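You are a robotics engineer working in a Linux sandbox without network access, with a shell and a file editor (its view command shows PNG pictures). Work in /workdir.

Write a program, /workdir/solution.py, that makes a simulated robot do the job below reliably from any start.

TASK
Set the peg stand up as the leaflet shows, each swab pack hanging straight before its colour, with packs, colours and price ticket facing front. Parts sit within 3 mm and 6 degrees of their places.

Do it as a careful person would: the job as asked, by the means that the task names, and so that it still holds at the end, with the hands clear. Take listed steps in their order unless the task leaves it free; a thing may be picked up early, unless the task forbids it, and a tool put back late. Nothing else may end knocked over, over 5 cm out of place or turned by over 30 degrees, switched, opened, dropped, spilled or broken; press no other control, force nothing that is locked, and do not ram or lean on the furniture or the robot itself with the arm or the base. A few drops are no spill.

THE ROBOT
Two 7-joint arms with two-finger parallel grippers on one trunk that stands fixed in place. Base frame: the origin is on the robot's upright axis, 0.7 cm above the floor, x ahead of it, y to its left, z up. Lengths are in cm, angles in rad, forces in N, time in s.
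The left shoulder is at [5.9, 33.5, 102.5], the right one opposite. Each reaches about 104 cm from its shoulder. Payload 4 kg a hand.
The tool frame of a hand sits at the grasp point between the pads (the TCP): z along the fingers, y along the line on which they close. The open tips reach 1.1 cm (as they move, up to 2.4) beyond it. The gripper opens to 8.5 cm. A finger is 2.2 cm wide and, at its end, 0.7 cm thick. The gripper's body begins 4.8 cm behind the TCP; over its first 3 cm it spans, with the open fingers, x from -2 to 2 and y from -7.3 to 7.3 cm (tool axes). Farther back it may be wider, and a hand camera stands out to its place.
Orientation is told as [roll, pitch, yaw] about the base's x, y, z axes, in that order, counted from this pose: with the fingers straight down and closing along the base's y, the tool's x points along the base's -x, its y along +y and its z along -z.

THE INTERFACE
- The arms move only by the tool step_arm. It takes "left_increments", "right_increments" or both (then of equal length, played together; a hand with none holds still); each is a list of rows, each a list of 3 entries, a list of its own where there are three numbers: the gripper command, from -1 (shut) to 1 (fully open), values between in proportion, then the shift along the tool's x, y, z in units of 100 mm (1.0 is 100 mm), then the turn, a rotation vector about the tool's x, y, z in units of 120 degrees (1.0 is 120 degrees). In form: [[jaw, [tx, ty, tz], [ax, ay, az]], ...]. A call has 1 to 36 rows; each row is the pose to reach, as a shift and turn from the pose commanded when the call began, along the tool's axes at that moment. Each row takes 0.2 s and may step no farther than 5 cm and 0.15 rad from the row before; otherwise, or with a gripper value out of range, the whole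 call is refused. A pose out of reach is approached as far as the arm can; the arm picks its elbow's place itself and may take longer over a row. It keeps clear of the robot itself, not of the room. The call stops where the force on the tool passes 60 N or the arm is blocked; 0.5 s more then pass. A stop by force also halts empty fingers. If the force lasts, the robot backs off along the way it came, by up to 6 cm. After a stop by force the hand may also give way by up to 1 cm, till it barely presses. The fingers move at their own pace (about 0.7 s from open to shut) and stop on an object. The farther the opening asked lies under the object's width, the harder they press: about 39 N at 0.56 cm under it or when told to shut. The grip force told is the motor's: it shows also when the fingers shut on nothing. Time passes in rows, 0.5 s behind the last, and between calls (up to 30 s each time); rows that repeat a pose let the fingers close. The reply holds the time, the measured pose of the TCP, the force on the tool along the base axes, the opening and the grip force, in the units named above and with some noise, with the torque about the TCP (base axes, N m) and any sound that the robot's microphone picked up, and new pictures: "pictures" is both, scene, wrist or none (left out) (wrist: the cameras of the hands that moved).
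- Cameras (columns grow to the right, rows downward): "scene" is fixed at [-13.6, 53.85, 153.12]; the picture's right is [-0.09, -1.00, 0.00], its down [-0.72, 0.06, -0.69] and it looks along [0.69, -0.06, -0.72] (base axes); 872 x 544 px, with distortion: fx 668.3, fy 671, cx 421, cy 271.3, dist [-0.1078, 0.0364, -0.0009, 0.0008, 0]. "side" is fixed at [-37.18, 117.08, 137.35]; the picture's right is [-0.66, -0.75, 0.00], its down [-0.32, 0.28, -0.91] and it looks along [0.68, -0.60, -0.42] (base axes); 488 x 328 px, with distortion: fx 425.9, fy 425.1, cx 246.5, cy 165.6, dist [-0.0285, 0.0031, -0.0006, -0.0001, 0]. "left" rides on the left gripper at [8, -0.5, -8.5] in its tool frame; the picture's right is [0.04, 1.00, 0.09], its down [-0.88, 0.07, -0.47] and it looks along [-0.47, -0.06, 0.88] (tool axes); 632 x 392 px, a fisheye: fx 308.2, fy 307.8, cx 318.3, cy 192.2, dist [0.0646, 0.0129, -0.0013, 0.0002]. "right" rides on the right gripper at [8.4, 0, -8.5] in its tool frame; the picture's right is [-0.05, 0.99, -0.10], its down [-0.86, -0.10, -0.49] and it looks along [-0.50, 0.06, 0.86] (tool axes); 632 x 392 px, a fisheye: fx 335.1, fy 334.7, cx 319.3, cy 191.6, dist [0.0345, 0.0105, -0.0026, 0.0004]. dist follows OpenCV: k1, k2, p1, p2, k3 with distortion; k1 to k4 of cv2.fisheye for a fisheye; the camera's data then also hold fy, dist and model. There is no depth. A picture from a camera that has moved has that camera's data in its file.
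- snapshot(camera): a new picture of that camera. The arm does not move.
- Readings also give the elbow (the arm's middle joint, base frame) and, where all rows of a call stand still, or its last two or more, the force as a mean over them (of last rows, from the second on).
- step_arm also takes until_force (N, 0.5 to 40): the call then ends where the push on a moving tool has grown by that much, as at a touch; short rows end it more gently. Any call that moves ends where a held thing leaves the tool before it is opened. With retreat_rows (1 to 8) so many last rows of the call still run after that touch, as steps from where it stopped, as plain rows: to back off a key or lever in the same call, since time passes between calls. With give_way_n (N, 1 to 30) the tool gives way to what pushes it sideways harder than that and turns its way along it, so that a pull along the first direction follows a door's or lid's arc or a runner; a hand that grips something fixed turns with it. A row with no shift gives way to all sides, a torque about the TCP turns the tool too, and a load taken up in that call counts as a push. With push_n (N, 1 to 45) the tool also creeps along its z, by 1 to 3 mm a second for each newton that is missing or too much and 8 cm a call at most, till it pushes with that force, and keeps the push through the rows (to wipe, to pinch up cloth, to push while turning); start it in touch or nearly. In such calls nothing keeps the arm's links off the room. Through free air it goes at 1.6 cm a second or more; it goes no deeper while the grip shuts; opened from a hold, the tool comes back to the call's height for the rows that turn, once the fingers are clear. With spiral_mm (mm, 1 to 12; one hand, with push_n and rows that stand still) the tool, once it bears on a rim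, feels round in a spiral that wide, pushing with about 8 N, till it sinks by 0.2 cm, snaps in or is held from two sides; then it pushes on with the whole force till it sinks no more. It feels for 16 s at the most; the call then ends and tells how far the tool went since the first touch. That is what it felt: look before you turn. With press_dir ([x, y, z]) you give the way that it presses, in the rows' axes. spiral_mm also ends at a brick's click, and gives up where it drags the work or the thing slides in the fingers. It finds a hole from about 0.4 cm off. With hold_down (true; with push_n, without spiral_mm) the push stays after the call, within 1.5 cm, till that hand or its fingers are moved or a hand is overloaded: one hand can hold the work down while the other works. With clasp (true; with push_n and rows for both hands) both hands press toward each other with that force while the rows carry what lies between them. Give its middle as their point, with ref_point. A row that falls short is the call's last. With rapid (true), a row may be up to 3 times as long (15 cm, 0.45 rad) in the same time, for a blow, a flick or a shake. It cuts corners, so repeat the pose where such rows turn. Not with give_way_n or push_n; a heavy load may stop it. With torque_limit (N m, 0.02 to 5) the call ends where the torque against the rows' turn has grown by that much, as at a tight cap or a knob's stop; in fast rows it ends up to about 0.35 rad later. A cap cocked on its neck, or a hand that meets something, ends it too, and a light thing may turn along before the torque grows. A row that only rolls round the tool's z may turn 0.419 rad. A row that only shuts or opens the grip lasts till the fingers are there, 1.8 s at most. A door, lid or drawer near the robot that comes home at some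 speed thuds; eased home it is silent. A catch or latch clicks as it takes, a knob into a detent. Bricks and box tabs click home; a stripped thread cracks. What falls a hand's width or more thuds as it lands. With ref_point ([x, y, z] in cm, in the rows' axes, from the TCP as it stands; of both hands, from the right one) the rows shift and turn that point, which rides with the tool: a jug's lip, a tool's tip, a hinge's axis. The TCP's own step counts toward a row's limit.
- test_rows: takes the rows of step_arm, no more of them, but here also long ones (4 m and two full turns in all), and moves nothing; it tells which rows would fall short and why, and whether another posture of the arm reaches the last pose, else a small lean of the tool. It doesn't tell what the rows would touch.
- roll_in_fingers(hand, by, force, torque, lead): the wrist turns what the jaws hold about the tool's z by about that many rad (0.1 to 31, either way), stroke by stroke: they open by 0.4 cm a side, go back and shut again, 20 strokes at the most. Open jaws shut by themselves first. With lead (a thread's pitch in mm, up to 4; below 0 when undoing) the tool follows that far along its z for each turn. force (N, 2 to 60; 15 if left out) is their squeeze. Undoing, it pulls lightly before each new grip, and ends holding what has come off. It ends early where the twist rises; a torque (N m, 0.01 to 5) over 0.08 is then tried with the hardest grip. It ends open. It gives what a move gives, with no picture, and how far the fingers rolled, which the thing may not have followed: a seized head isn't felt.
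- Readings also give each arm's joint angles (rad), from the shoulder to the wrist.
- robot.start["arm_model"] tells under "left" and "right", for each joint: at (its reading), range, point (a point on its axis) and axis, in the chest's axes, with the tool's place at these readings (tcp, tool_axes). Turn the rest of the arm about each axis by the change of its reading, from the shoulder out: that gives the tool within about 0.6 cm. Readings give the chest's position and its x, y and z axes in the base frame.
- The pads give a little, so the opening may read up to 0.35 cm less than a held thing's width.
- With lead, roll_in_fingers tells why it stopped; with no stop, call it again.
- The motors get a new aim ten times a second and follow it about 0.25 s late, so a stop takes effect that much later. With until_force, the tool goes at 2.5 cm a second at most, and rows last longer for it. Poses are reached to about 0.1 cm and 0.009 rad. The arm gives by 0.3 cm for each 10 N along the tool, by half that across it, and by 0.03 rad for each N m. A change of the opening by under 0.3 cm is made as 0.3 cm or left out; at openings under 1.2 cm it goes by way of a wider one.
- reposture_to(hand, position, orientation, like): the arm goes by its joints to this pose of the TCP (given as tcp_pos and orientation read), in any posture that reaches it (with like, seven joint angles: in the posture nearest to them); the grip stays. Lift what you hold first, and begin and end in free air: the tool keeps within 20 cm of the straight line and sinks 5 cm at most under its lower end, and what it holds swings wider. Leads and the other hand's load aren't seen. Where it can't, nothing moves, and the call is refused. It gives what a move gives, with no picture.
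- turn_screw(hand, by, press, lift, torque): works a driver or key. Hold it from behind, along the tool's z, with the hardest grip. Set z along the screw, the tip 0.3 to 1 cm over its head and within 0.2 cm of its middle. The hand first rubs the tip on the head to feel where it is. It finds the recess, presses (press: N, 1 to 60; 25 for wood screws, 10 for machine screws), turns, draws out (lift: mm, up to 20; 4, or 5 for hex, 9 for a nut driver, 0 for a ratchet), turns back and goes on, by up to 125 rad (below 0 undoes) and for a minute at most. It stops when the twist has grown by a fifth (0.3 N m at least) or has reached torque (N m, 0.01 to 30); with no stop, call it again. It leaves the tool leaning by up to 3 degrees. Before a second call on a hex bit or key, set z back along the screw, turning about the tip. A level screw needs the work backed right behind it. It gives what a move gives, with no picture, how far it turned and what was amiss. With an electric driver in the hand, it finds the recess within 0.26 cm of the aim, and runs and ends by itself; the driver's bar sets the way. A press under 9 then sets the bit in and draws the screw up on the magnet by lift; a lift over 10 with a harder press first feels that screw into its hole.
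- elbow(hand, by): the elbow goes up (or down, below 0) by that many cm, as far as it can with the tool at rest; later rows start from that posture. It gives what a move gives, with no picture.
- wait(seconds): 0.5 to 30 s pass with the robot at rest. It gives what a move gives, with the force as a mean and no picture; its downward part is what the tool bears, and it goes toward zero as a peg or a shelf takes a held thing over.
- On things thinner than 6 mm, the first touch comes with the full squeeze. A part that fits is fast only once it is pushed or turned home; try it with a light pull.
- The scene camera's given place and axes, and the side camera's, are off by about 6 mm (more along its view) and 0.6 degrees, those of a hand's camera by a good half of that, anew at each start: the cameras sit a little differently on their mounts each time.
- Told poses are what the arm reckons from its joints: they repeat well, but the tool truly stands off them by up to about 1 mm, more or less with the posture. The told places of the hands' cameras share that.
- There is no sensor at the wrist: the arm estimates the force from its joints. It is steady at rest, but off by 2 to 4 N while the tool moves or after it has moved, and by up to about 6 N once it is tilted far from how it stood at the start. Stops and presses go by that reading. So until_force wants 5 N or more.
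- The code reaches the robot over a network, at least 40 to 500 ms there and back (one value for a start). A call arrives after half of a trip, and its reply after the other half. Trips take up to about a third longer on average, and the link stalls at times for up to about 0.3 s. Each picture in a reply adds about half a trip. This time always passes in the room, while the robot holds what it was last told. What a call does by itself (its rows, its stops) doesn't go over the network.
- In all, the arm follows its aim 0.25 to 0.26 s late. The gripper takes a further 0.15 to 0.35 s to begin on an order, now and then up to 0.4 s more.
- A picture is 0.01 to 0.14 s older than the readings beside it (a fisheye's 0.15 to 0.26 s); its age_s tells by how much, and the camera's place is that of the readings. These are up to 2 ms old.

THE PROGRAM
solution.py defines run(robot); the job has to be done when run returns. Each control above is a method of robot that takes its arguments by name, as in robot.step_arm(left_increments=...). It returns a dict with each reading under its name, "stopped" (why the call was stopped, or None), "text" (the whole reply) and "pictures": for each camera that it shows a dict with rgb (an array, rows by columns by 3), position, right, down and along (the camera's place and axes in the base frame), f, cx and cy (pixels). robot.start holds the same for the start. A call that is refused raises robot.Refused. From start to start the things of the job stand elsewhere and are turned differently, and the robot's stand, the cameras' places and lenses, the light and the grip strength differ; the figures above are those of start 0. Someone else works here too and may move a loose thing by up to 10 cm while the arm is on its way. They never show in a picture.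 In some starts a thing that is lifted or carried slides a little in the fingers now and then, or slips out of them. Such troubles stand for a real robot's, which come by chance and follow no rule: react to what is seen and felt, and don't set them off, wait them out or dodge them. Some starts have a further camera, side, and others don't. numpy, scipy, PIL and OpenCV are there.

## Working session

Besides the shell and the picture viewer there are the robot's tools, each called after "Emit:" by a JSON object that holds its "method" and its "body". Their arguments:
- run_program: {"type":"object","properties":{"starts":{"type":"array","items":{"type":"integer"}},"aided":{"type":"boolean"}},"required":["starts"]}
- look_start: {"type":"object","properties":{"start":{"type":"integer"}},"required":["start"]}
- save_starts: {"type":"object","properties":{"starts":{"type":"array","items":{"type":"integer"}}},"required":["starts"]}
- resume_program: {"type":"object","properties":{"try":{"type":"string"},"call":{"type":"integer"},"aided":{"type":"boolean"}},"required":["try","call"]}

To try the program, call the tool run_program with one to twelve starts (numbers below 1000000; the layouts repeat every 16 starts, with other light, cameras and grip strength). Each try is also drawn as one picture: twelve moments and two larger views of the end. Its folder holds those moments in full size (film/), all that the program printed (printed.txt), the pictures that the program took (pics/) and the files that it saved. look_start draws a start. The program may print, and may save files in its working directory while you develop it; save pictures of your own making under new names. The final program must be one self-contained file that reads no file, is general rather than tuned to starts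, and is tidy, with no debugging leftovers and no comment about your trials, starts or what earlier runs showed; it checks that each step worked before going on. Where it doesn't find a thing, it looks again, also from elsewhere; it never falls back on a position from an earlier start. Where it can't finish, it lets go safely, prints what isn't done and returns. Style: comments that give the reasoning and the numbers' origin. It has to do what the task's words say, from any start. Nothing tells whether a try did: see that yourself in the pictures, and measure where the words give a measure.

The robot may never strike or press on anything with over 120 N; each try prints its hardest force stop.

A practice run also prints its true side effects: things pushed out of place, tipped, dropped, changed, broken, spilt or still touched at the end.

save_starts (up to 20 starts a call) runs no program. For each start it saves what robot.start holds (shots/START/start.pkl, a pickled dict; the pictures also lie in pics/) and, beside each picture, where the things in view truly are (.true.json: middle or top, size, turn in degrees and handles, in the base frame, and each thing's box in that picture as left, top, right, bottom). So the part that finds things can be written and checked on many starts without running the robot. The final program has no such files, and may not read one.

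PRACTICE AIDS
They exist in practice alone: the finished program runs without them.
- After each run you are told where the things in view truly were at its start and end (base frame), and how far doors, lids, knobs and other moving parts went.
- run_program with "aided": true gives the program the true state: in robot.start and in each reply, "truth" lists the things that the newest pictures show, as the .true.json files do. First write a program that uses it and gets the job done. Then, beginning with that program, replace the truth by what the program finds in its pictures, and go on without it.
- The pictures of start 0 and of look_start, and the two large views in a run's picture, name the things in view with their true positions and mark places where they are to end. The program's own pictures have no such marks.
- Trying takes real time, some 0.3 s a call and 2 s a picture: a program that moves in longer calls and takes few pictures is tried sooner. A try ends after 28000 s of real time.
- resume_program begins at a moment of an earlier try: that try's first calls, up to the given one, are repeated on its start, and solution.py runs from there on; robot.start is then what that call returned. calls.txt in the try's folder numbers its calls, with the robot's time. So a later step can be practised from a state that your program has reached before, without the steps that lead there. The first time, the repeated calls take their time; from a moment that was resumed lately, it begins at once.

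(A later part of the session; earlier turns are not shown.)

```bash
cd /workdir && cat src/d_arm.py src/e_bench.py
```

```text
# ---------------------------------------------------------------- the arm

FULL_OPENING = 8.5
FINGERS_DOWN = np.diag([-1.0, 1, -1])               # the tool's axes at orientation zero
ROW_STEP, ROW_ANGLE, MOST_ROWS = 3.5, 0.14, 36      # a row may go 5 cm and 0.15 rad


def tip_reach(opening):
    """How far the tips stand beyond the TCP: they swing on links, 1.1 cm open, 2.4 cm shut."""
    return np.sqrt(5.75 ** 2 - (opening / 2 - 0.55) ** 2) - 3.3


def finger_boxes(opening):
    """Both fingers in the tool frame, as pictures show them: tip, root and the link behind it."""
    y, z = opening / 2, tip_reach(opening)
    joint, knuckle = np.array([0, y + 1.3, z - 4.3]), np.array([0, 5.5 + 0.23 * y, z - 9.9])
    finger = (Boxes.spanning((-1.1, 1.1, y, y + 0.75, z - 0.7, z),
                             (-1.1, 1.1, y, y + 1.35, z - 4.0, z - 0.7),
                             (-1.4, 1.4, y - 0.3, y + 1.5, z - 6.5, z - 4.0))
              + Boxes(frame((joint + knuckle) / 2, joint - knuckle, X),
                      (1.5, 0.85, norm(joint - knuckle) / 2 + 0.3)))
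    return finger + finger.at(turn(np.pi * Z))


def hand_boxes(opening):
    """The fingers, the palm, the wrist, the plug and the housing on its sides, and the camera."""
    return finger_boxes(opening) + Boxes.spanning(
        (-2, 2, -4.3, 4.3, -10.3, -4.8), (-3.8, 3.8, -3.8, 3.8, -34, -10.3),
        (-5.4, -3, -1.7, 1.7, -12, -8.4), (3, 7.7, -4.6, 4.6, -16.5, -14.1),
        (5.5, 10.5, -2, 2, -12.3, -7.8))


class Arm:
    """An arm and its last readings."""

    def __init__(self, robot, side):
        self.robot, self.side, self.jaw = robot, side, 1.0
        # The right arm counts its rolling joints the other way; here both count as the left does.
        self.signs = np.resize((1 if side == "left" else -1, 1), 7)
        self.note(robot.start)
        model = robot.start["arm_model"][side]
        points = np.array(model["point"] + [model["tcp"]]) + robot.start["chest position"]
        self.shoulder = np.r_[points[0, :2], points[1, 2]]
        self.upper, self.fore, self.hand = (norm(points[i + 2] - points[i]) for i in (1, 3, 5))
        self.limits = np.array(model["range"])

    def note(self, reply):
        spin = Rotation.from_euler("xyz", reply[self.side + "_orientation"]).as_matrix()
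        self.tool = self.aim = pose(reply[self.side + "_tcp_pos"], spin @ FINGERS_DOWN)
        self.opening = reply[self.side + "_width"]
        self.force = np.array(reply[self.side + "_contact_force"])  #dev
        self.joints = self.signs * reply[self.side + "_joint angles"]
        self.stopped = reply["stopped"]

    # -- what the arm can reach

    def wrist(self, T):
        """The wrist's place, from the shoulder, with the tool at T."""
        return T[:3, 3] - self.hand * T[:3, 2] - self.shoulder

    def posture(self, T, like=None):
        """The handiest joint angles for T and their strain; None and infinity if out of reach.

        The arm is taken as ball joint, hinge, ball joint (true to about 1 cm), with turns about
        z and y by turns. The third joint is free, so its values are tried one by one.
        """
        w = self.wrist(T)
        bend = (w @ w - self.upper ** 2 - self.fore ** 2) / (2 * self.upper * self.fore)
        if abs(bend) > 0.98:
            return None, np.inf
        q3 = np.linspace(-1.5, 1.5, 31)
        q4 = np.full_like(q3, np.arccos(bend))
        out, aside = self.fore * np.sin(q4) * (np.cos(q3), np.sin(q3))
        ahead = np.sqrt(np.maximum(w[0] ** 2 + w[1] ** 2 - aside ** 2, 0))
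        q2 = np.arctan2(ahead, w[2]) - np.arctan2(out, self.upper + self.fore * bend)
        q1 = np.arctan2(aside, ahead) - heading(w)
        forearm = (Rotation.from_euler("ZY", np.c_[-q1, q2])
                   * Rotation.from_euler("ZY", np.c_[q3, q4]))
        M = forearm.inv().as_matrix() @ T[:3, :3]
        q5, q7 = np.arctan2(M[:, 1, 2], M[:, 0, 2]), np.arctan2(-M[:, 2, 1], M[:, 2, 0])
        q6 = np.arccos(M[:, 2, 2].clip(-1, 1))
        q = np.r_[np.c_[q1, q2, q3, q4, q5, q6, q7],
                  np.c_[q1, q2, q3, q4, wrap(q5 + np.pi), -q6, wrap(q7 + np.pi)]]
        strain = np.where(np.tile(ahead, 2) > 3, self.strain(q), np.inf)
        best = np.argmin(strain if like is None else strain + 2 * ((q - like) ** 2).sum(1))
        return (q[best], strain[best]) if np.isfinite(strain[best]) else (None, np.inf)

    def strain(self, q):
        """Low with the elbow up, the forearm unrolled and every joint far from its ends."""
        spare = np.minimum(q - self.limits[:, 0], self.limits[:, 1] - q)
        near_end = (np.maximum(0.5 - spare, 0) ** 2).sum(-1)
        strain = q[..., 2] ** 2 + 0.5 * q[..., 4] ** 2 + 0.08 * q[..., 6] ** 2 + 12 * near_end
        return np.where(spare.min(-1) > 0.03, strain, np.inf)

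    def within_reach(self, T):
        """T, shifted level as far as needed for an elbow that is neither straight nor folded."""
        w = self.wrist(T)
        least, most = (np.sqrt(max(d ** 2 - w[2] ** 2, 15 ** 2))
                       for d in (26.5, self.upper + self.fore - 2))
        out = norm(w[:2])
        return pose(level(heading(w)) * (np.clip(out, least, most) - out)) @ T

    # -- moving

    def play(self, poses, **options):
        """Run through the poses, one a row; False if something stopped the arm.

        Rows count from the pose last commanded, the aim. It is known as long as the arm got there.
        """
        for first in range(0, len(poses), MOST_ROWS):
            goals = poses[first:first + MOST_ROWS]
            rows = [[self.jaw, (S[:3, 3] / 10).tolist(), (rotvec(S) / np.radians(120)).tolist()]
                    for S in inv(self.aim) @ goals]
            self.note(self.robot.step_arm(**{self.side + "_increments": rows}, **options))
            if self.stopped:
                return False
            if self.is_at(goals[-1]):
                self.aim = goals[-1]
        return True

    def line(self, *goals, step=ROW_STEP, angle=ROW_ANGLE, **options):
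        """Go straight from goal to goal."""
        legs = zip((self.aim,) + goals, goals)
        return self.play([T for A, B in legs for T in between(A, B, step, angle)], **options)

    def follow(self, *goals):
        """The same where nothing should be in the way."""
        if not self.line(*goals):
            raise Failed(f"the arm {self.stopped}")

    def is_at(self, T):
        return norm(T[:3, 3] - self.tool[:3, 3]) < 0.8 and norm(rotvec(inv(T) @ self.tool)) < 0.05

    def grip(self, opening):
        self.jaw = float(np.clip(2 * opening / FULL_OPENING - 1, -1, 1))
        self.play([self.aim] * 2)

    def swing(self, A, B):
        """Poses from A to B round the shoulder, turning the way that the last joint allows."""
        def split(T):
            across = np.cross(-Z, T[:3, 2])
            lean = unit(across) * np.arctan2(norm(across), -T[2, 2])
            outward = heading(self.wrist(T))        # where the last joint is in mid range
            twist = outward + wrap(heading((turn(-lean) @ T)[:3, 0]) - outward)
            place = T[:3, 3] - self.shoulder
            return np.r_[lean, twist, heading(place), norm(place[:2]), place[2]]

        a, b = split(A), split(B)
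        d = b - a
        length = norm([d[4] * max(a[5], b[5]), d[5], d[6]])
        n = int(max(length / ROW_STEP, (norm(d[:3]) + abs(d[3])) / ROW_ANGLE)) + 1
        return [self.within_reach(pose(self.shoulder + v[5] * level(v[4]) + v[6] * Z) @ turn(v[:3])
                                  @ frame((0, 0, 0), -Z, level(v[3])))
                for v in np.linspace(a, b, n + 1)[1:-1]] + [B]

    def reposture(self, T, joints):
        """Go to T by the joints, ending near these angles; nothing moves if that is refused."""
        spin = Rotation.from_matrix(T[:3, :3] @ FINGERS_DOWN).as_euler("xyz")
        log("reposture", self.joints, joints, self.is_at(T))  #dev
        with contextlib.suppress(self.robot.Refused):
            self.note(self.robot.reposture_to(hand=self.side, position=T[:3, 3].tolist(),
                                              orientation=spin.tolist(), like=(self.signs * joints).tolist()))


# ---------------------------------------------------------------- looking and getting about

# Poses of the hand in the board's frame: place, the side that the camera is on, and the fingers'
# lean toward that side (degrees). The survey keeps 5 cm over the panel, the tallest part. The
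# views of the foot differ in side and lean as much as they can, which shows how the camera sits.
SURVEY = (((-12, -15, 25), 180, 15), ((-36, -12, 25), 180, 15), ((-28, 11, 26), 90, 0),
          ((0, -2, 27), 90, 15), ((24, -6, 25), 90, 20), ((6, -14, 25), 0, 10))
FOOT_VIEWS = (((4, 0, 9), 0, -15), ((0, 0, 10), 0, 25), ((-2, 0, 10), 90, 10),
              ((0, 0, 10), 180, 25), ((-4, 0, 9), 180, -15))
AREA = np.array([(-56, -22), (44, 24)])     # where parts may be: the board and the bench round it


def hand_pose(place, side, lean):
    side, lean = level(np.radians(side)), np.radians(lean)
    return frame(place, side * np.sin(lean) - Z * np.cos(lean), side)


class Thing:
    """A part at a pose."""

    def __init__(self, part, T, merit=1.0):
        self.part, self.pose, self.merit = part, T, merit
        self.place = self.grasp = None      # once on the stand: where it belongs, how it was held

    @property
    def middle(self):
        return apply(self.pose, self.part.middle)

    @property
    def solid(self):
        return self.part.solid.at(self.pose)


class Bench:
    """What is known of the workplace, and the ways to look at it and to move over it."""

    def __init__(self, robot):
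        self.robot, self.arm, self.helper = robot, Arm(robot, "left"), Arm(robot, "right")
        self.mount, self.white = np.eye(4), (200, 200, 200)
        self.lens = inv(self.arm.tool) @ View(robot.start["pictures"]["left"]).told
        self.board, self.kit = None, Kit(0.97)
        self.loose, self.built = [], []
        self.load = None                    # the Thing in the hand, with its pose in the tool frame

    def obstacles(self, *but):
        things = [thing.solid for thing in self.loose + self.built if thing not in but]
        return sum(things, self.kit.fittings.at(self.board))

    def floor(self, points):
        return self.board[2, 3] + self.kit.floor(apply(inv(self.board), points))

    def body(self):
        """The hand with what it holds, in the tool frame."""
        return hand_boxes(self.arm.opening) + (self.load.solid if self.load else NO_BOXES)

    def room(self, poses):
        """The least room that the hand and its load have at these poses."""
        body, around = self.body(), self.obstacles() + (self.kit.leaflet + self.kit.ground).at(self.board)
        return min(body.at(T).gap(around) for T in poses)

    def go(self, goal):
        """Go to a pose in free air: directly if it is near and the way is clear, else over the top
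        of everything, which is safe even if something has been moved meanwhile."""
        arm = self.arm
        wanted = arm.posture(goal)[0]
        if wanted is None:
            raise Failed("a pose is out of reach")
        way = arm.swing(arm.aim, goal)
        near = norm(goal[:3, 3] - arm.aim[:3, 3]) < 30 and arm.strain(arm.joints) < 2
        if not near or self.room(way) < min(2.5, self.room([arm.aim, goal]) - 0.2):
            def raised(T):
                return arm.within_reach(shift(z=max(height - T[2, 3], 0)) @ T)

            corners = self.body().corners()
            height = self.obstacles().corners()[:, 2].max() + 3.5 - min((corners @ T[2, :3]).min() for T in way)
            start, over = raised(arm.aim), raised(goal)
            arm.follow(start, *arm.swing(start, over))
            # Left to itself the arm drifts toward its joints' ends; set it right while up here.
            posture = arm.posture(over, like=wanted)[0]
            if posture is not None and (not arm.is_at(over) or abs(arm.joints - posture).max() > 0.7):
                arm.reposture(over, posture)
            down = between(arm.aim, goal, ROW_STEP, ROW_ANGLE)
            if not arm.is_at(over) and self.room(down) < min(1, self.room([goal]) - 0.2):
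                raise Failed("the arm did not get over its goal")
            way = [goal]
        arm.follow(*way, goal)
        if not arm.is_at(goal):
            raise Failed("the arm fell short of its goal")

    # -- pictures

    def look(self):
        picture = self.robot.snapshot(camera="left")["pictures"]["left"]
        return View(picture, self.arm.tool, self.arm.opening).correct(self.mount, self.white)

    def tour(self, poses):
        """Pictures from those of the poses that can be reached, each raised till it has room."""
        views = []
        for T in poses:
            for up in range(0, 20, 3):
                goal = self.arm.within_reach(shift(z=up) @ T)
                if self.room([goal]) > 3 and self.arm.posture(goal)[1] < 3:
                    self.go(goal)
                    views.append(self.look())
                    break
        return views

    def viewpoint(self, target, direction, distance):
        """A handy pose with the camera that way from the target, as near as there is room for."""
        outward = np.degrees(heading(target - self.arm.shoulder))
        options = []
        for far, side, lean in itertools.product((0, 4, 9, 15), range(-120, 121, 30), (-15, 0, 15, 30, 45)):
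            T = hand_pose((0, 0, 0), outward + side, lean)
            T[:3, 3] = target + (distance + far) * unit(direction) - (T @ self.lens)[:3, 3]
            # The target shows best a little above the picture's middle, clear of the fingers.
            across, down, _ = unit(apply(inv(T @ self.lens), target))
            if abs(across) < 0.55 and abs(down + 0.08) < 0.25:
                cost = (self.arm.posture(T)[1] + far / 6 + across ** 2 + 8 * (down + 0.08) ** 2
                        + 0.15 * norm(rotvec(inv(T) @ self.arm.tool)))
                options.append((cost, T))
        for cost, T in sorted(options, key=lambda option: option[0]):
            if cost < 6 and self.room([T, shift(z=8) @ T]) > 3 and np.allclose(self.arm.within_reach(T), T):
                return T
        return None

    def look_at(self, target, directions, distance):
        views = []
        for direction in directions:
            T = self.viewpoint(target, direction, distance)
            views += self.tour([] if T is None else [T])
        return views

    # -- the board and the camera

    def fit_foot(self, views, reaches, rise):
        """Fit the foot's pose, the kit's scale and the camera's mount to all the views at once."""
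        def board(x):
            return self.board @ shift(*x[:3]) @ turn(x[3] * Z)

        x, share = fit(self.kit.foot, views, lambda x: board(x) @ np.diag([1 + x[4]] * 3 + [1]),
                       (3, 3, rise, 0.06, 0.03) + (0.4,) * 3 + (0.007,) * 3, reaches,
                       sum((thing.solid for thing in self.loose), NO_BOXES), lambda x: nudge(x[5:]))
        self.board, self.kit, self.mount = board(x), Kit(self.kit.scale * (1 + x[4])), nudge(x[5:])
        log("foot", x, share, self.kit.scale, self.board[:3, 3], np.degrees(heading(self.board[:3, 0])))  #dev
        return share

    def find_board(self):
        """Find the board roughly from the fixed cameras, then exactly from above, and its parts."""
        pictures = [View(picture) for picture in self.robot.start["pictures"].values()]
        heights = self.arm.shoulder[2] - np.arange(20, 42, 2)
        for _ in range(3):
            self.board = rough_boards(pictures, self.arm.shoulder, heights)[0]
            views = self.tour([self.board @ hand_pose(*view) for view in SURVEY])
            if views and self.fit_foot(views, (30, 22, 15, 10, 6, 4, 3, 2), 2) > 0.5:
                break
            pictures += views
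            self.kit, self.mount = Kit(0.97), np.eye(4)
        else:
            raise Failed("the stand's foot was not found")
        # The brighter part of the board's label, between its letters, is white paper.
        label = plane(self.board, *self.kit.scale * np.linspace((-5, -12.8), (5, -11.4), 20).T).reshape(-1, 3)
        colours = np.concatenate([sample(view.rgb, view.pixels(label)) for view in views])
        self.white = np.median(colours[colours[:, 2] >= np.quantile(colours[:, 2], 0.7)], 0)
        self.take_stock([view.correct(self.mount, self.white) for view in views])
        views += self.tour([self.board @ hand_pose(*view) for view in FOOT_VIEWS])
        self.fit_foot(views, (14, 9, 6, 4, 3, 2), 2)
        if self.touch_foot():
            self.fit_foot(views, (14, 9, 6, 4, 3, 2), 0.01)

    def touch_foot(self):
        """Feel the foot's height: pictures can hardly tell it from the camera's shift along its view."""
        arm = self.arm
        touch = self.board @ hand_pose((FOOT_TOP * self.kit.scale + tip_reach(0)) * Z, 90, 0)
        self.go(shift(z=6) @ touch)
        arm.grip(0)
        self.arm.follow(shift(z=1.2) @ touch)
        felt = not arm.line(shift(z=-0.9) @ touch, step=0.1, until_force=6)
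        log("touch", felt, arm.tool[2, 3] - touch[2, 3], arm.force)  #dev
        if felt:
            self.board = shift(z=arm.tool[2, 3] - touch[2, 3]) @ self.board
        self.arm.follow(shift(z=6) @ touch)
        arm.grip(FULL_OPENING)
        return felt

    # -- the parts

    def sightings(self, part, views, area, fallen=None):
        """Things that may be such a part, standing, or else fallen over and lying about that high."""
        stances, height = [stance for stance, _ in part.stances], part.stances[0][1]
        rise, tilt, reaches = 0, 0, (8, 5, 3, 2)
        doubt = (0.5, 0.5, 0.05, 0.02, 0.005, 0.1)
        if part.kind == "hook":             # it may rest askew across an edge
            rise, doubt = 0.5, (0.5,) * 3 + (0.06,) * 3
        if fallen:                          # a flat part's outline is the same either face up
            stances, height = [shift(z=fallen) @ part.resting(turn(-QUARTER * X))], fallen
            rise, tilt, reaches, doubt = 1, 0.4, (22, 16, 12) + reaches, (1,) * 3 + (0.3,) * 3
        cell = 0.4
        grid = plane(np.eye(4), *(np.arange(*ends, cell) for ends in area.T))
        grid[..., 2] = self.kit.floor(grid) + height
        for spot in spots(part.paint, views, apply(self.board, grid), cell, 7 if part.kind == "hook" else 3):
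            showing = [view for view in views if view.paint_at(part.paint, spot[None])[0, 1] > 0.5]
            nearest = sorted(showing, key=lambda view: norm(view.camera[:3, 3] - spot))[:4]
            poses = []
            for stance in stances:
                least = 0 if fallen else apply(stance, part.focus)[2] - 0.4 * rise
                poses.extend(search(part, nearest, pose(spot - height * Z) @ stance, rise, tilt,
                                    lambda points: self.floor(points) + least))
            for i in np.argsort(-cover(part, nearest, np.array(poses)))[:6]:
                T, share = refine(part, nearest, poses[i], self.obstacles(), doubt, part.focus * bool(fallen), reaches)
                thing = Thing(part, T, share ** 2 * cover(part, nearest, T[None])[0])
                thing.dev = share, nearest  #dev
                yield thing

    def find(self, part, views, area):
        """Bring the list of loose things up to date for this part in this area of the board's frame."""
        def in_area(thing):
            place = apply(inv(self.board), thing.middle)[:2]
            return ((place > area[0] - 1) & (place < area[1] + 1)).all()

        def likely(things):
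            """Those that fit well enough, but not the panel's stripes, which look like packs."""
            stand = sum((thing.solid.grown(0.7) for thing in self.built), NO_BOXES)
            return [thing for thing in things if thing.merit > 0.06 and in_area(thing)
                    and not stand.hold(thing.middle[None])]

        self.loose = [thing for thing in self.loose if thing.part.name != part.name or not in_area(thing)]
        found = likely(self.sightings(part, views, area))
        if part.kind != "hook" and all(thing.merit < 0.15 for thing in found):
            for height in (0.3, 1.6, 3.2, 5.5):
                found += likely(self.sightings(part, views, area, height))
        for thing in sorted(found, key=lambda thing: -thing.merit):
            if all(thing.solid.gap(other.solid) > -0.2 and norm(thing.middle - other.middle) > 0.6 * part.size.max()
                   for other in self.loose if other.part.name == part.name):
                if part.kind != "hook" and frontness(part, views, thing.pose) < 0:
                    thing.pose = thing.pose @ turn(np.pi * Z)
                self.loose.append(thing)
                report(self, "found", thing, thing.dev[1], thing.dev[0], sorted([round(float(t.merit), 2) for t in found])[::-1][:3])  #dev
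                if part.kind != "hook":     # there is only one of each other part
                    break

    def take_stock(self, views):
        kit, done = self.kit, [thing.part.name for thing in self.built]
        self.loose = []
        for part in (kit.panel, *kit.packs.values(), kit.ticket, kit.hook):
            if done.count(part.name) < (len(NOTCHES) if part is kit.hook else 1):
                self.find(part, views, AREA)

    def inspect(self, thing, again=True):
        """Look closely from three sides for a part where it was last seen, and round about.

        Gives the nearest such thing that is there now, or None.
        """
        part = self.kit.named(thing.part.name)
        if part.kind == "hook" or thing.pose[2, 2] < 0.7:
            across, target = level(heading(thing.middle - self.arm.shoulder) + QUARTER), thing.middle
        else:
            across, target = thing.pose[:3, 1], apply(thing.pose, 0.7 * part.size[2] * Z)
        across = across * np.sign(across @ ((self.arm.tool @ self.lens)[:3, 3] - target))
        views = self.look_at(target, [Z + 0.5 * across, Z, Z - 0.5 * across], max(16 + 0.5 * part.size[2], 20))
        if len(views) < 2:
            raise Failed("there is no room to look at it")
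        self.find(part, views, (apply(inv(self.board), target)[:2] + [[-11], [11]]).clip(*AREA))

        def moved(other):
            return norm((other.middle - target)[:2])

        thing = min((other for other in self.loose if other.part is part and moved(other) < 13), key=moved, default=None)
        return self.inspect(thing, False) if thing and again and moved(thing) > 4 else thing
```

```bash
cd /workdir && cat src/a_geom.py src/b_models.py
```

```text
import contextlib
import itertools

import cv2
import numpy as np
from scipy import ndimage
from scipy.spatial.transform import Rotation

# ---------------------------------------------------------------- geometry
# Poses are 4 x 4 matrices, lengths are in cm and angles in rad.

X, Y, Z = np.eye(3)
inv = np.linalg.inv
norm = np.linalg.norm


def unit(v):
    return v / (norm(v, axis=-1, keepdims=True) + 1e-12)


def pose(place=(0, 0, 0), axes=np.eye(3)):
    T = np.eye(4)
    T[:3, :3], T[:3, 3] = axes, place
    return T


def shift(x=0.0, y=0.0, z=0.0):
    return pose((x, y, z))


def turn(vector, about=(0, 0, 0)):
    """The turn by a rotation vector about a point."""
    R = cv2.Rodrigues(np.array(vector, float))[0]
    return pose(about - R @ about, R)


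def nudge(v):
    """The pose of six numbers: a shift and a rotation vector."""
    return pose(v[:3]) @ turn(v[3:6])


def rotvec(T):
    return Rotation.from_matrix(T[:3, :3]).as_rotvec()


def apply(T, points):
    return np.asarray(points, float) @ T[:3, :3].T + T[:3, 3]


def heading(v):
    return np.arctan2(v[1], v[0])


def level(angle):
    """The level unit vector with this heading."""
    return np.array([np.cos(angle), np.sin(angle), 0.0])


def wrap(angle):
    return (angle + np.pi) % (2 * np.pi) - np.pi


def frame(place, z, x):
    """The pose with this z axis and its x axis as near as can be to x."""
    z = unit(np.asarray(z, float))
    x = unit(x - z * (z @ x))
    return pose(place, np.c_[x, np.cross(z, x), z])


def between(A, B, step, angle):
    """Poses on the straight way from A (left out) to B, at most step and angle apart."""
    way, spin = B[:3, 3] - A[:3, 3], rotvec(inv(A) @ B)
    n = int(max(norm(way) / step, norm(spin) / angle)) + 1
    return [pose(way * k / n) @ A @ turn(spin * k / n) for k in range(1, n + 1)]


class Boxes:
    """A set of oriented boxes: the poses of their middles, and their half sizes."""

    def __init__(self, poses, halves):
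        self.poses, self.halves = np.reshape(poses, (-1, 4, 4)), np.reshape(halves, (-1, 3))

    @staticmethod
    def spanning(*spans):
        """Each span is (x from, x to, y from, y to, z from, z to)."""
        spans = np.reshape(spans, (-1, 3, 2))
        return Boxes([pose(m) for m in spans.mean(2)], np.ptp(spans, axis=2) / 2)

    def __add__(self, other):
        return Boxes(np.r_[self.poses, other.poses], np.r_[self.halves, other.halves])

    def at(self, T):
        return Boxes(T @ self.poses, self.halves)

    def grown(self, by):
        return Boxes(self.poses, self.halves + by)

    def corners(self):
        signs = np.array(list(itertools.product((-1, 1), repeat=3)))
        return np.concatenate([apply(T, signs * h) for T, h in zip(self.poses, self.halves)])

    def hold(self, points):
        """Which points lie in a box."""
        local = (np.asarray(points) - self.poses[:, None, :3, 3]) @ self.poses[:, :3, :3]
        return (abs(local) <= self.halves[:, None]).all(2).any(0)

    def edges(self, step):
        """Pieces of the whole's outer edges: middle, extent and the two faces' normals."""
        for (T, half), i, signs in itertools.product(zip(self.poses, self.halves), range(3),
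                                                     itertools.product((-1, 1), repeat=2)):
            faces = np.delete(T[:3, :3].T, i, 0) * np.c_[[*signs]]
            n = int(2 * half[i] / step) + 2
            for t in np.linspace(-half[i], half[i], 2 * n + 1)[1::2]:
                point = T[:3, 3] + np.delete(half, i) @ faces + t * T[:3, i]
                if not self.hold(point + 0.001 * np.array([(1, 1), (1, -1), (-1, 1)]) @ faces).any():
                    yield point, T[:3, i] * 2 * half[i] / n, faces

    def gap(self, other):
        """The least room between two sets, by separating axes; below 0 where they overlap."""
        if not len(self.poses) or not len(other.poses):
            return np.inf
        a, b = np.broadcast_arrays(self.poses[:, None, :3, :3].swapaxes(2, 3),
                                   other.poses[None, :, :3, :3].swapaxes(2, 3))
        crossed = np.cross(a[:, :, :, None], b[:, :, None]).reshape(*a.shape[:2], 9, 3)
        # The small addend gives parallel edges, which have no cross product, a valid axis.
        axes = np.concatenate([a, b, unit(crossed + 1e-6)], axis=2)
        apart = other.poses[None, :, :3, 3] - self.poses[:, None, :3, 3]
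        room = (abs(axes @ apart[..., None])[..., 0]
                - (abs(axes @ a.swapaxes(2, 3)) * self.halves[:, None, None]).sum(3)
                - (abs(axes @ b.swapaxes(2, 3)) * other.halves[None, :, None]).sum(3))
        return room.max(2).min()

    def hide(self, points, eye):
        """Which points have a box between them and the eye."""
        axes, middles = self.poses[:, :3, :3], self.poses[:, None, :3, 3]
        start, way = (points - middles) @ axes, (eye - points) @ axes + 1e-12
        ends = np.stack([(s * self.halves[:, None] - start) / way for s in (-1, 1)])
        enter, leave = ends.min(0).max(2), ends.max(0).min(2)
        return (np.maximum(enter, 0) < np.minimum(leave, 1)).any(0)


NO_BOXES = Boxes([], [])


class Failed(Exception):
    """A step did not work; the text says what was seen or felt."""


# ---------------------------------------------------------------- the kit
# Sizes are measured on the kit at full size; a kit may be some percent smaller throughout.
# A part's frame has its origin amid its underside, its front toward -y and z up. The board's
# frame is that of the foot, which lies between stops amid the board.

FOOT_TOP, BOARD_THICKNESS = 2.6, 0.9
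PANEL_Y, TICKET_Y = 3.5, -4.8           # the middles of the two slots
NOTCHES = (-6.6, 0.0, 6.6)
NOTCH_FLOOR, HOOK_SLOT = 17.4, 1.8      # over the panel's and the hook's underside
PEG = np.array([(0, -0.94, 0.9), (0, -5.92, 1.33)])     # root and tip
PEG_RADIUS, PACK_HOLE = 0.19, 9.9
COLOURS = ("blue", "green", "orange")
QUARTER = np.pi / 2


class Part:
    """A thing made of boxes in one or more paints, with points along its edges.

    stances are the turns in which it may rest, each with the height at which its paint shows best.
    """

    def __init__(self, name, scale, step, bevel, stances=(), peg=False, clear=(), bare=0, **spans):
        self.name, self.kind, self.paint = name, name.split()[-1], next(iter(spans))
        painted = {paint: Boxes.spanning(*np.multiply(s, scale)) for paint, s in spans.items()}
        self.boxes = self.solid = sum(painted.values(), Boxes.spanning(*np.multiply(clear, scale)))
        edges = [(point - bevel * faces.sum(0), along, faces, bevel, paint)
                 for paint in painted for point, along, faces in painted[paint].edges(step)]
        if peg:
            root, tip = PEG * scale
            edges += [(p, side * (tip - root) / 13, side * np.array([X, Z]), PEG_RADIUS * scale, "steel")
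                      for p in np.linspace(root, tip, 14)[1:-1] for side in (-1, 1)]
            self.solid += Boxes(frame((root + tip) / 2, tip - root, X),
                                [PEG_RADIUS] * 2 + [norm(tip - root) / 2])
        self.points, self.along, self.faces, self.radius, self.paints = map(np.array, zip(*edges))
        self.bare = self.points[:, 2] >= bare * scale
        self.size = np.ptp(self.boxes.corners(), axis=0)
        self.middle = Z * self.size[2] / 2
        self.focus = self.middle + Z * bare * scale / 2
        self.stances = [(self.resting(turn(spin)), height * scale) for spin, height in stances]

    def resting(self, spin):
        """The pose with this turn, the focus over the origin and the lowest corner level with it."""
        T = spin @ pose(-self.focus)
        return shift(z=-self.solid.at(T).corners()[:, 2].min()) @ T

    def outline(self, eye):
        """Points on the outlines seen from there, their lines, their ways outward, their paints."""
        sight = eye - self.points
        peg = self.paints == "steel"
        outward = unit(np.cross(self.along, sight))
        outward[~peg & ((outward * self.faces.sum(1)).sum(1) < 0)] *= -1
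        points = self.points + outward * self.radius[:, None]
        seen = peg | ((self.faces @ sight[..., None] > 0).sum((1, 2)) == 1)
        # An edge counts only if the line of sight grazes it and meets the part nowhere else.
        grazed = self.points + (0.02 + np.sqrt(2) * self.radius[:, None]) * outward
        seen &= ~self.boxes.hide(2 * grazed - eye, eye)
        return points[seen], self.along[seen], outward[seen], self.paints[seen]


class Kit:
    """The parts, and the fittings of the board, at one scale."""

    def __init__(self, scale):
        self.scale = scale
        on_top = (FOOT_TOP, FOOT_TOP + 0.01)
        self.foot = Part("foot", scale, 0.9, 0, brown=[(-10.93, 10.93, -5.93, 5.93, 0, FOOT_TOP)],
                         slot=[(-9.55, 9.55, PANEL_Y - 0.45, PANEL_Y + 0.45, *on_top),
                               (-6.05, 6.05, TICKET_Y - 0.2, TICKET_Y + 0.2, *on_top)])
        teeth = np.r_[-9.5, np.add.outer(NOTCHES, (-1.05, 1.05)).ravel(), 9.5].reshape(-1, 2)
        self.panel = Part("panel", scale, 0.5, 0.1, [(0 * X, 16.5)], bare=3,
                          white=[(-9.5, 9.5, -0.4, 0.4, 0, NOTCH_FLOOR)]
                          + [(*x, -0.4, 0.4, NOTCH_FLOOR, 19) for x in teeth])
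        self.hook = Part("hook", scale, 0.35, 0.17, peg=True,
                         stances=[(QUARTER * v, 1.4) for v in (0 * X, Y, -Y, -X, 2 * X)],
                         black=[(-1, 1, -0.94, 0.94, HOOK_SLOT, 3.8), (-1, 1, 0.44, 0.94, 0, HOOK_SLOT),
                                (-1, 1, -0.94, -0.44, 0, HOOK_SLOT)])
        self.packs = {colour: Part(colour + " pack", scale, 0.4, 0.03, [(0 * X, 9.7)], bare=8.6,
                                   clear=[(-2.2, 2.2, -1.5, -0.1, 0.4, 8.2)],
                                   **{colour: [(-2.73, 2.73, -0.1, 0.1, 0, 11.06)]}) for colour in COLOURS}
        self.ticket = Part("ticket", scale, 0.4, 0.05, [(0 * X, 2.8)], bare=1.5,
                           yellow=[(-6, 6, -0.15, 0.15, 0, 4)])
        # Middle, half size and height of: the racks of panel and ticket, the hooks' rail, the
        # packs' holders and the stops round the foot.
        fittings = [(-25, 9.5, 10.3, 1.15, 2), (-25, 2, 6.8, 0.95, 1.2), (-25, -5, 8.5, 0.4, 2.6),
                    (19, 6.8, 3.6, 1.55, 2), (19, -8.2, 3.6, 1.55, 2), (30.5, -0.7, 3.6, 1.55, 2),
                    (0, 0, 11.9, 6.9, 0.7)]
        self.fittings = self.foot.boxes + Boxes.spanning(
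            *scale * np.array([(x - a, x + a, y - b, y + b, 0, h) for x, y, a, b, h in fittings]))
        # Behind the board stands the leaflet, leaning back by 20 degrees.
        self.leaflet = Boxes.spanning((-20, 50, 0, 9, 0, 29)).at(shift(y=19) @ turn(-0.35 * X))
        self.ground = Boxes.spanning(scale * np.array([-37, 37, -14, 14, -5, 0]),
                                     (-200, 200, -30, 200, -50, -BOARD_THICKNESS * scale))

    def named(self, name):
        return next(part for part in (self.panel, self.hook, self.ticket, *self.packs.values()) if part.name == name)

    def floor(self, points):
        """The height of the bench, the board or the foot under these points of the board's frame."""
        x, y = abs(np.moveaxis(points, -1, 0)[:2]) / self.scale
        return self.scale * (FOOT_TOP * ((x < 11) & (y < 6)) - BOARD_THICKNESS * ((x > 37) | (y > 14)))
```

```bash
cd /workdir && cat src/c_vision.py src/c_fit.py src/c_find.py; cat tmp/fin.py tmp/sub.py; ls runs | tail -30
```

```text
# ---------------------------------------------------------------- pictures


def sample(image, pixels):
    """The image's values at these pixels (..., 2)."""
    flat = pixels.reshape(len(pixels), -1, 2).astype(np.float32)
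    values = cv2.remap(image, flat, None, cv2.INTER_LINEAR)
    return values.reshape(pixels.shape[:-1] + image.shape[2:])


class View:
    """A picture with its lens and the camera's pose; a hand's picture also has the tool's."""

    def __init__(self, picture, tool=None, opening=None):
        self.rgb = cv2.GaussianBlur(np.asarray(picture["rgb"], np.float32), (0, 0), 0.7)
        left, _, right = np.linalg.svd(np.c_[picture["right"], picture["down"], picture["along"]])
        self.told = pose(picture["position"], left @ right)
        self.focal = np.array([picture["f"], picture.get("fy", picture["f"])])
        self.centre = np.array([picture["cx"], picture["cy"]])
        self.dist = np.array(picture.get("dist", np.zeros(5)))
        self.fisheye = picture.get("model") == "fisheye"
        self.tool = tool
        self.fingers = NO_BOXES if tool is None else finger_boxes(opening).at(tool)
        self.correct(np.eye(4), (200, 200, 200))

    def correct(self, mount, white):
        """Take in how the camera truly sits, and the colour in which it shows white paper."""
        self.camera, self.white, self.maps = self.told @ mount, np.float32(white), {}
        return self

    def lens(self, points):
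        """The pixels of points that are given in the camera's frame."""
        x, y, z = np.moveaxis(points, -1, 0)
        k = self.dist
        if self.fisheye:
            r = np.hypot(x, y) + 1e-9
            t = np.minimum(np.arctan2(r, z), 1.5)
            gain = t * (1 + t * t * (k[0] + t * t * (k[1] + t * t * (k[2] + t * t * k[3])))) / r
            flat = x * gain, y * gain
        else:
            x, y = x / np.maximum(z, 1), y / np.maximum(z, 1)
            r2 = np.minimum(x * x + y * y, 1.5)     # the polynomial holds only over the picture
            gain = 1 + r2 * (k[0] + r2 * (k[1] + r2 * k[4])) + 2 * (k[2] * y + k[3] * x)
            flat = x * gain + k[3] * r2, y * gain + k[2] * r2
        return np.stack(flat, -1) * self.focal + self.centre

    def pixels(self, points):
        return self.lens(apply(inv(self.camera), points))

    def shows(self, pixels, border=3):
        size = np.array(self.rgb.shape[1::-1])
        return ((pixels > border) & (pixels < size - 1 - border)).all(-1)

    def likeness(self, paint):
        if paint not in self.maps:
            self.maps[paint] = likeness(self.rgb * 200 / self.white, paint).astype(np.float32)
        return self.maps[paint]

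    def paint_at(self, paint, points):
        """Two numbers for each point: its likeness to the paint and 1, or zeros if it is unseen."""
        if (paint, "seen") not in self.maps:
            seen = np.ones(self.rgb.shape[:2], np.float32)
            for corners in self.pixels(self.fingers.corners()).reshape(-1, 8, 2):
                cv2.fillConvexPoly(seen, cv2.convexHull(corners.astype(np.int32)), 0)
            self.maps[paint, "seen"] = np.dstack([self.likeness(paint) * seen, seen])
        return sample(self.maps[paint, "seen"], self.pixels(points))


def plane(T, xs, ys):
    """The points of a grid in T's x-y plane, as rows (y) by columns (x)."""
    x, y = np.meshgrid(xs, ys)
    return apply(T, np.stack([x, y, 0 * x], -1))


def tints(rgb):
    """Logarithms of red over green and of green over blue: shade and exposure drop out."""
    logs = np.log(rgb + 6)
    return logs[..., :2] - logs[..., 1:]


def likeness(rgb, paint):
    """How much these colours, with white paper at 200, look like a paint (about 0 to 1).

    The limits lie between the tints measured on the parts and on what is round them: wood at
    (0.10, 0.21), the foot at (0.30, 0.14), the bench at (-0.18, 0.03), all greys near zero.
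    """
    def ramp(value, none, full):
        return ((value - none) / (full - none)).clip(0, 1)

    red, yellow = np.moveaxis(tints(rgb), -1, 0)
    light = np.log((rgb.mean(-1) + 6) / 160)        # zero for the wood
    tinge = np.hypot(red + 0.015, yellow + 0.025)
    return {
        "brown": lambda: -np.log(rgb[..., 1] + 10),
        "slot": lambda: -np.log(rgb[..., 0] + 10),
        "white": lambda: ramp(tinge, 0.17, 0.05) * ramp(light, -1.3, -0.4),
        "steel": lambda: ramp(tinge, 0.17, 0.05) * ramp(light, -1.2, -0.5),
        # Deep shade takes on the tint of what lights it, so the darker, the more tinge is allowed.
        "black": lambda: ramp(light, 0.15, -0.55) * ramp(
            np.hypot(red + 0.02, yellow + 0.07) + 0.3 * (light + 0.75).clip(-0.7, 0), 0.17, 0.08),
        "blue": lambda: ramp(yellow, -0.1, -0.35) * ramp(red, -0.05, -0.25),
        "green": lambda: ramp(yellow - red, 0.35, 0.8) * ramp(red, -0.1, -0.3),
        "orange": lambda: ramp(yellow + red, 0.55, 1.0) * ramp(red, 0.2, 0.35),
        "yellow": lambda: ramp(yellow - 1.5 * red, 0.12, 0.5) * ramp(abs(red - 0.11), 0.28, 0.17),
    }[paint]()


def rough_boards(views, shoulder, heights):
    """Likely poses of the board, best first: a dark red foot amid pale wood on a green bench.

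    Each picture is laid flat at each height and correlated with that pattern of tints, which a
    colour cast doesn't change. The pictures agree only at the true height.
    """
    cell = 1.5
    grid = np.arange(-110, 110, cell)
    x, y = abs(np.array(np.meshgrid(np.arange(-28, 29) * cell, np.arange(-12, 13) * cell)))
    wood, foot = (x < 35.5) & (y < 13.5), (x < 10.6) & (y < 5.8)
    pattern = np.float32([(-0.25, 0.15), (0.18, 0.40), (0.50, 0.20)])[wood * 1 + foot]
    pattern -= pattern.mean((0, 1))
    found = []
    for z in heights:
        flat = pose((*shoulder[:2], z))
        layers = []
        for view in views:
            pixels = view.pixels(plane(flat, grid, grid))
            tint = tints(cv2.blur(view.rgb, (5, 5)))
            layers.append(sample((tint - np.median(tint, (0, 1))).clip(-0.7, 0.7), pixels))
        merged = np.mean(layers, 0)
        for yaw in np.radians(np.arange(0, 180, 3)):
            turned = sample(merged, (plane(turn(yaw * Z), grid, grid)[..., :2] - grid[0]) / cell)
            score = cv2.matchTemplate(turned, pattern, cv2.TM_CCORR)
            _, best, _, (col, row) = cv2.minMaxLoc(score)
            T = flat @ turn(yaw * Z) @ shift(grid[col + 28], grid[row + 12])
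            # The pattern is the same both ways round; the stand's front is toward the robot.
            found.append((best, T if apply(inv(T), shoulder)[1] < 0 else T @ turn(np.pi * Z)))
    return [T for _, T in sorted(found, key=lambda f: -f[0])]


def trace(part, T, view, reach, others):
    """Look for the part's outline up to reach pixels to either side of where it is expected.

    Gives the outline's points that were found, the normals there, the pixels at which they were
    found, their weights, and the weight of all the points that should have shown.
    """
    eye = view.camera[:3, 3]
    points, along, outward, paints = part.outline(apply(inv(T), eye))
    pixels, ahead, beside = (view.pixels(apply(T, points + 0.01 * d)) for d in (0, along, outward))
    clear = view.shows(pixels) & ~(others + view.fingers).hide(apply(T, points), eye)
    if not clear.any():
        return points[clear], pixels[clear], pixels[clear], np.zeros(0), 0
    tangent = unit(ahead - pixels)
    normal = tangent[:, ::-1] * (1, -1)
    normal *= np.sign((normal * (beside - pixels)).sum(1, keepdims=True))
    steps = np.arange(-reach - 2, reach + 2.1, 0.5)
    lines = pixels[:, None] + normal[:, None] * steps[:, None]
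    colour = np.sqrt(sum(sample(view.rgb, lines + k * tangent[:, None]) for k in (-1, 0, 1)) / 3)
    like = np.zeros(lines.shape[:2])
    for paint in set(paints):
        like[paints == paint] = sample(view.likeness(paint), lines[paints == paint])
    # An outline is a step in colour (over 2 px) at which the part's paint ends (over 4 px).
    step = norm(colour[:, 6:-2] - colour[:, 2:-6], axis=2) * view.shows(lines[:, 4:-4])
    ends = (like[:, :-8] - like[:, 8:]).clip(0, 0.5)
    peak = (step[:, 1:-1] >= step[:, :-2]) & (step[:, 1:-1] > step[:, 2:])
    merit = (np.minimum(step, 3) * ends * np.exp(-(steps[4:-4] / reach) ** 2))[:, 1:-1] * peak
    rows, best = np.arange(len(points)), merit.argmax(1) + 1
    before, at, after = (step[rows, best + k] for k in (-1, 0, 1))
    offset = steps[best + 4] + 0.25 * (after - before) / np.maximum(2 * at - before - after, 1e-6)
    found = clear & (merit.max(1) > 0.03)
    # Points along some 30 px of an edge err alike, so together they count as one.
    weights = (norm(ahead - pixels, axis=1) / 0.01 / 30).clip(0.03, 0.5)
    pixels += normal * offset[:, None]
    return points[found], normal[found], pixels[found], weights[found], weights[clear].sum()


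def fit(part, views, place, doubt, reaches, others=NO_BOXES, mount=None):
    """Fit the numbers x of the pose place(x) to the part's outlines in the views.

    x starts at zero, give or take doubt. With mount(x) the camera's mount is fitted too. Gives x
    and the share of the outline that lies within about 1.2 px of an edge in the pictures.
    """
    # A last, hidden number tells by how many pixels blur and bevels widen or narrow the part.
    x, doubt = np.zeros(len(doubt) + 1), np.r_[doubt, 0.5]

    def errors(x):
        T, out = place(x[:-1]), []
        for view, (points, normal, pixels, *_) in zip(views, traces):
            if mount:
                view.camera = view.told @ mount(x[:-1])
            out.append(((view.pixels(apply(T, points)) - pixels) * normal).sum(1))
        return np.concatenate(out) + x[-1]

    for reach in reaches:
        traces = [trace(part, place(x[:-1]), view, reach, others) for view in views]
        weights = np.concatenate([traced[3] for traced in traces])
        slopes = np.array([errors(x + d) - errors(x) for d in 1e-5 * np.eye(len(x))]) / 1e-5
        for spread in np.maximum(reach * np.array([0.5, 0.3, 0.2, 0.15, 0.15]), 0.4):
            error = errors(x)
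            weighted = slopes * weights / (spread ** 2 + error ** 2)    # Cauchy's: drops outliers
            x = x - np.linalg.solve(weighted @ slopes.T + np.diag(doubt ** -2),
                                    weighted @ error + x / doubt ** 2)
        error = errors(x)
    fit.bias = x[-1]  #dev
    return x[:-1], weights @ (1 / (1 + (error / 1.2) ** 2)) / max(sum(traced[4] for traced in traces), 1)


def cover(part, views, poses):
    """For each pose: how much more of the part's paints lies just inside its edges than outside."""
    scores = []
    for paint in sorted(set(part.paints)):
        some = np.flatnonzero((part.paints == paint) & part.bare)
        some = some[np.linspace(0, len(some) - 1, min(len(some), 36)).astype(int)]
        outward = part.faces[some].sum(1)
        inset = np.minimum(0.3, part.size / 2) * (paint != "steel")
        probes = np.r_[part.points[some] - inset * outward, part.points[some] + 0.7 * outward]
        points = (probes @ poses[:, :3, :3].swapaxes(1, 2) + poses[:, None, :3, 3])
        sums = sum(view.paint_at(paint, points) for view in views).reshape(len(poses), 2, -1, 2).sum(2)
        inside, outside = (sums[..., 0] / (sums[..., 1] + 0.3 * len(some))).T
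        scores.append(inside - outside)
    return np.mean(scores, 0)


def spots(paint, views, points, cell, most):
    """The grid points at which all views show the paint, while the surroundings don't."""
    like, seen = np.moveaxis([view.paint_at(paint, points) for view in views], -1, 0)
    agreed = (np.sqrt(like).sum(0) / (seen.sum(0) + 0.3)) ** 2 * (seen.sum(0) > 1.5)
    blob = ndimage.gaussian_filter(agreed, 0.6 / cell) - ndimage.gaussian_filter(agreed, 2.5 / cell)
    peaks = (blob == ndimage.maximum_filter(blob, int(3 / cell))) & (blob > max(0.02, blob.max() / 4))
    return points[peaks][np.argsort(-blob[peaks])[:most]]


def search(part, views, T, rise, tilt, lowest):
    """The best covered poses near T, turned any way about the vertical: three distinct ones.

    A climb starts from each of many headings and takes ever smaller random steps, of which it
    keeps the best. The worse climbs drop out on the way, and so do those that meet a better one.
    rise and tilt tell how free the part is that way, lowest(points) how low its focus may be.
    """
    random = np.random.default_rng(0)
    T = T @ pose(part.focus)
    poses = np.array([turn(a * Z, T[:3, 3]) for a in np.radians(np.arange(0, 360, 8))]) @ T
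    for wide, keep, apart in ((0.6, 45, 0), (0.45, 45, 0), (0.3, 25, 0.03), (0.25, 12, 0.08), (0.2, 7, 0.15),
                              (0.15, 4, 0.25), (0.1, 3, 0.3), (0.1, 3, 0.3), (0.05, 3, 0.3)):
        tries = np.repeat(poses, 20, 0)
        noise = wide * random.normal(size=(len(tries), 7)) * (np.arange(len(tries)) % 20 > 0)[:, None]
        tries[:, :3, :3] = Rotation.from_rotvec(noise[:, 3:6] * (tilt, tilt, 0.2)).as_matrix() @ tries[:, :3, :3]
        tries[:, :3, 3] += noise[:, :3] * (1, 1, rise) + noise[:, 6:] * tries[:, :3, 0] * (part.size[0] / 2 - 1)
        tries[:, 2, 3] = np.maximum(tries[:, 2, 3], lowest(tries[:, :3, 3]))
        score = cover(part, views, tries @ pose(-part.focus)).reshape(-1, 20)
        best = 20 * np.arange(len(poses)) + score.argmax(1)
        poses = tries[best[np.argsort(-score.max(1))]]
        axes = poses[:, :3, :3].reshape(-1, 9)
        poses = poses[~np.tril(axes @ axes.T > 1 + 2 * np.cos(apart), -1).any(1)][:keep]
    return poses @ pose(-part.focus)


def refine(part, views, T, others, doubt, about=(0, 0, 0), reaches=(8, 5, 3, 2)):
    """T fitted to the part's outlines, and the share of them that fits."""
    def place(x):
        return T @ pose(x[:3]) @ turn(x[3:], about)

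    x, share = fit(part, views, place, doubt, reaches, others)
    return place(x), share


def frontness(part, views, T):
    """Above zero if the flat part at T has its front forward: backs are plain, fronts are not."""
    wide, _, high = part.size
    face = plane(T @ turn(QUARTER * X), np.linspace(-0.35, 0.35, 40) * wide, np.linspace(0.55, 0.68, 5) * high)
    votes = []
    for view in views:
        aside = unit(apply(inv(T), view.camera[:3, 3]) - part.middle)[1]
        pixels = view.pixels(face)
        clear = view.shows(pixels) & ~view.fingers.hide(face.reshape(-1, 3), view.camera[:3, 3]).reshape(5, -1)
        if abs(aside) > 0.25 and clear.mean() > 0.4:
            busy = tints(sample(view.rgb, pixels)[clear])[:, 0].std()
            votes.append(np.log(busy / 0.05) * -np.sign(aside))
            log("      busy", part.name, aside, busy)  #dev
    return sum(votes)


def stripes(views, T, scale):
    """The colours under the notches of the panel at T, from left to right."""
    def likeness_under(x, colour):
        points = apply(T, scale * np.linspace((x, -0.4, 5), (x, -0.4, 12), 8))
        return sum(view.paint_at(colour, points)[:, 0].sum() for view in views)

    return max(itertools.permutations(COLOURS), key=lambda order: sum(map(likeness_under, NOTCHES, order)))


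# fin.py glob : final true offsets from nominal (board axes, cm) + digest of the log
import sys,pickle,glob,re,numpy as np
np.set_printoptions(precision=2,suppress=True,linewidth=200)
for d in sorted(glob.glob('/workdir/runs/'+sys.argv[1])):
    st,_,k,*_=pickle.load(open(d+'/cp_end.pkl','rb')); B=st['board'].copy(); L=pickle.load(open(d+'/log.pkl','rb')); T={}
    for e in L:
        for t in e['truth']:
            if t['name']=='stand foot': B[:3,3]=np.array(t['centre'])-(0,0,1.3*k)
            x=((np.array(t['centre'])-B[:3,3])@B[:3,:3])
            if t['name']!='peg hook': T[t['name']]=t
            elif x[2]>15 and e is not None and 'review' in e['tag']: T['hook%d'%round(x[0]/6.3)]=t
    s=''
    for n,nom in (('back panel',(0,3.5,10.1)),('hook-1',(-6.6,1,18.1)),('hook0',(0,1,18.1)),('hook1',(6.6,1,18.1)),('blue swab pack',0),('green swab pack',0),('orange swab pack',0),('price ticket',(0,-4.8,3.3))):
        if n not in T: continue
        x=(np.array(T[n]['centre'])-B[:3,3])@B[:3,:3]; nom=nom or (6.6*np.clip(round(x[0]/6.3),-1,1),.24,12.57); o=x-np.array(nom)*k
        yaw=(T[n]['yaw']-np.degrees(np.arctan2(B[1,0],B[0,0]))+180)%360-180
        s+=' %s'%n[:2]+('--' if abs(o).max()>3 else '(%.0f,%.0f,%.0f;y%.0f t%s)'%(*(o*10).round()+0,round(yaw)+0,T[n]['tilt']))
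    txt=open(d+'/dbg.txt').read(); g=''
    for l in txt.split('\n'):
        w=l.split()[2:]
        if not w: continue
        if w[0]=='=====': g+=' '+w[1][:2]+':'
        elif w[0] in('blocked','entered'): g+=w[0][0]
        elif w[0]=='tap': g+='T%.1f'%float(w[1])
        elif w[0]=='thread': g+='t' if w[1]=='True' else 'x'
        elif w[0]=='AGAIN': g+='A'
        elif w[0]=='TROUBLE': g+='!'
        elif w[0]=='chosen' and w[3]!='None': g+='R'
    print(d.split('/')[-1],s,'\n     ',g)
def sub(f,*pairs):
    f='/workdir/src/'+f; s=open(f).read()
    for a,b in pairs:
        assert s.count(a)==1,(f,a,s.count(a)); s=s.replace(a,b)
    open(f,'w').write(s)
def span(f,a,b,new):
    f='/workdir/src/'+f; s=open(f).read(); assert s.count(a)==1,(a,s.count(a)); i=s.index(a); j=s.index(b,i+1) if b else len(s)
    open(f,'w').write(s[:i]+new+s[j:])
005_start11
005_start13
005_start14
005_start2
005_start3
005_start5
005_start6
005_start7
005_start8
006_start4
007_start4
008_start5
009_start0
010_start0
011_start0
012_start0
012_start9
013_start0
013_start2
013_start5
013_start6
014_start1
014_start14
014_start3
014_start4
014_start7
014_start8
015_start14
015_start3
015_start8
```

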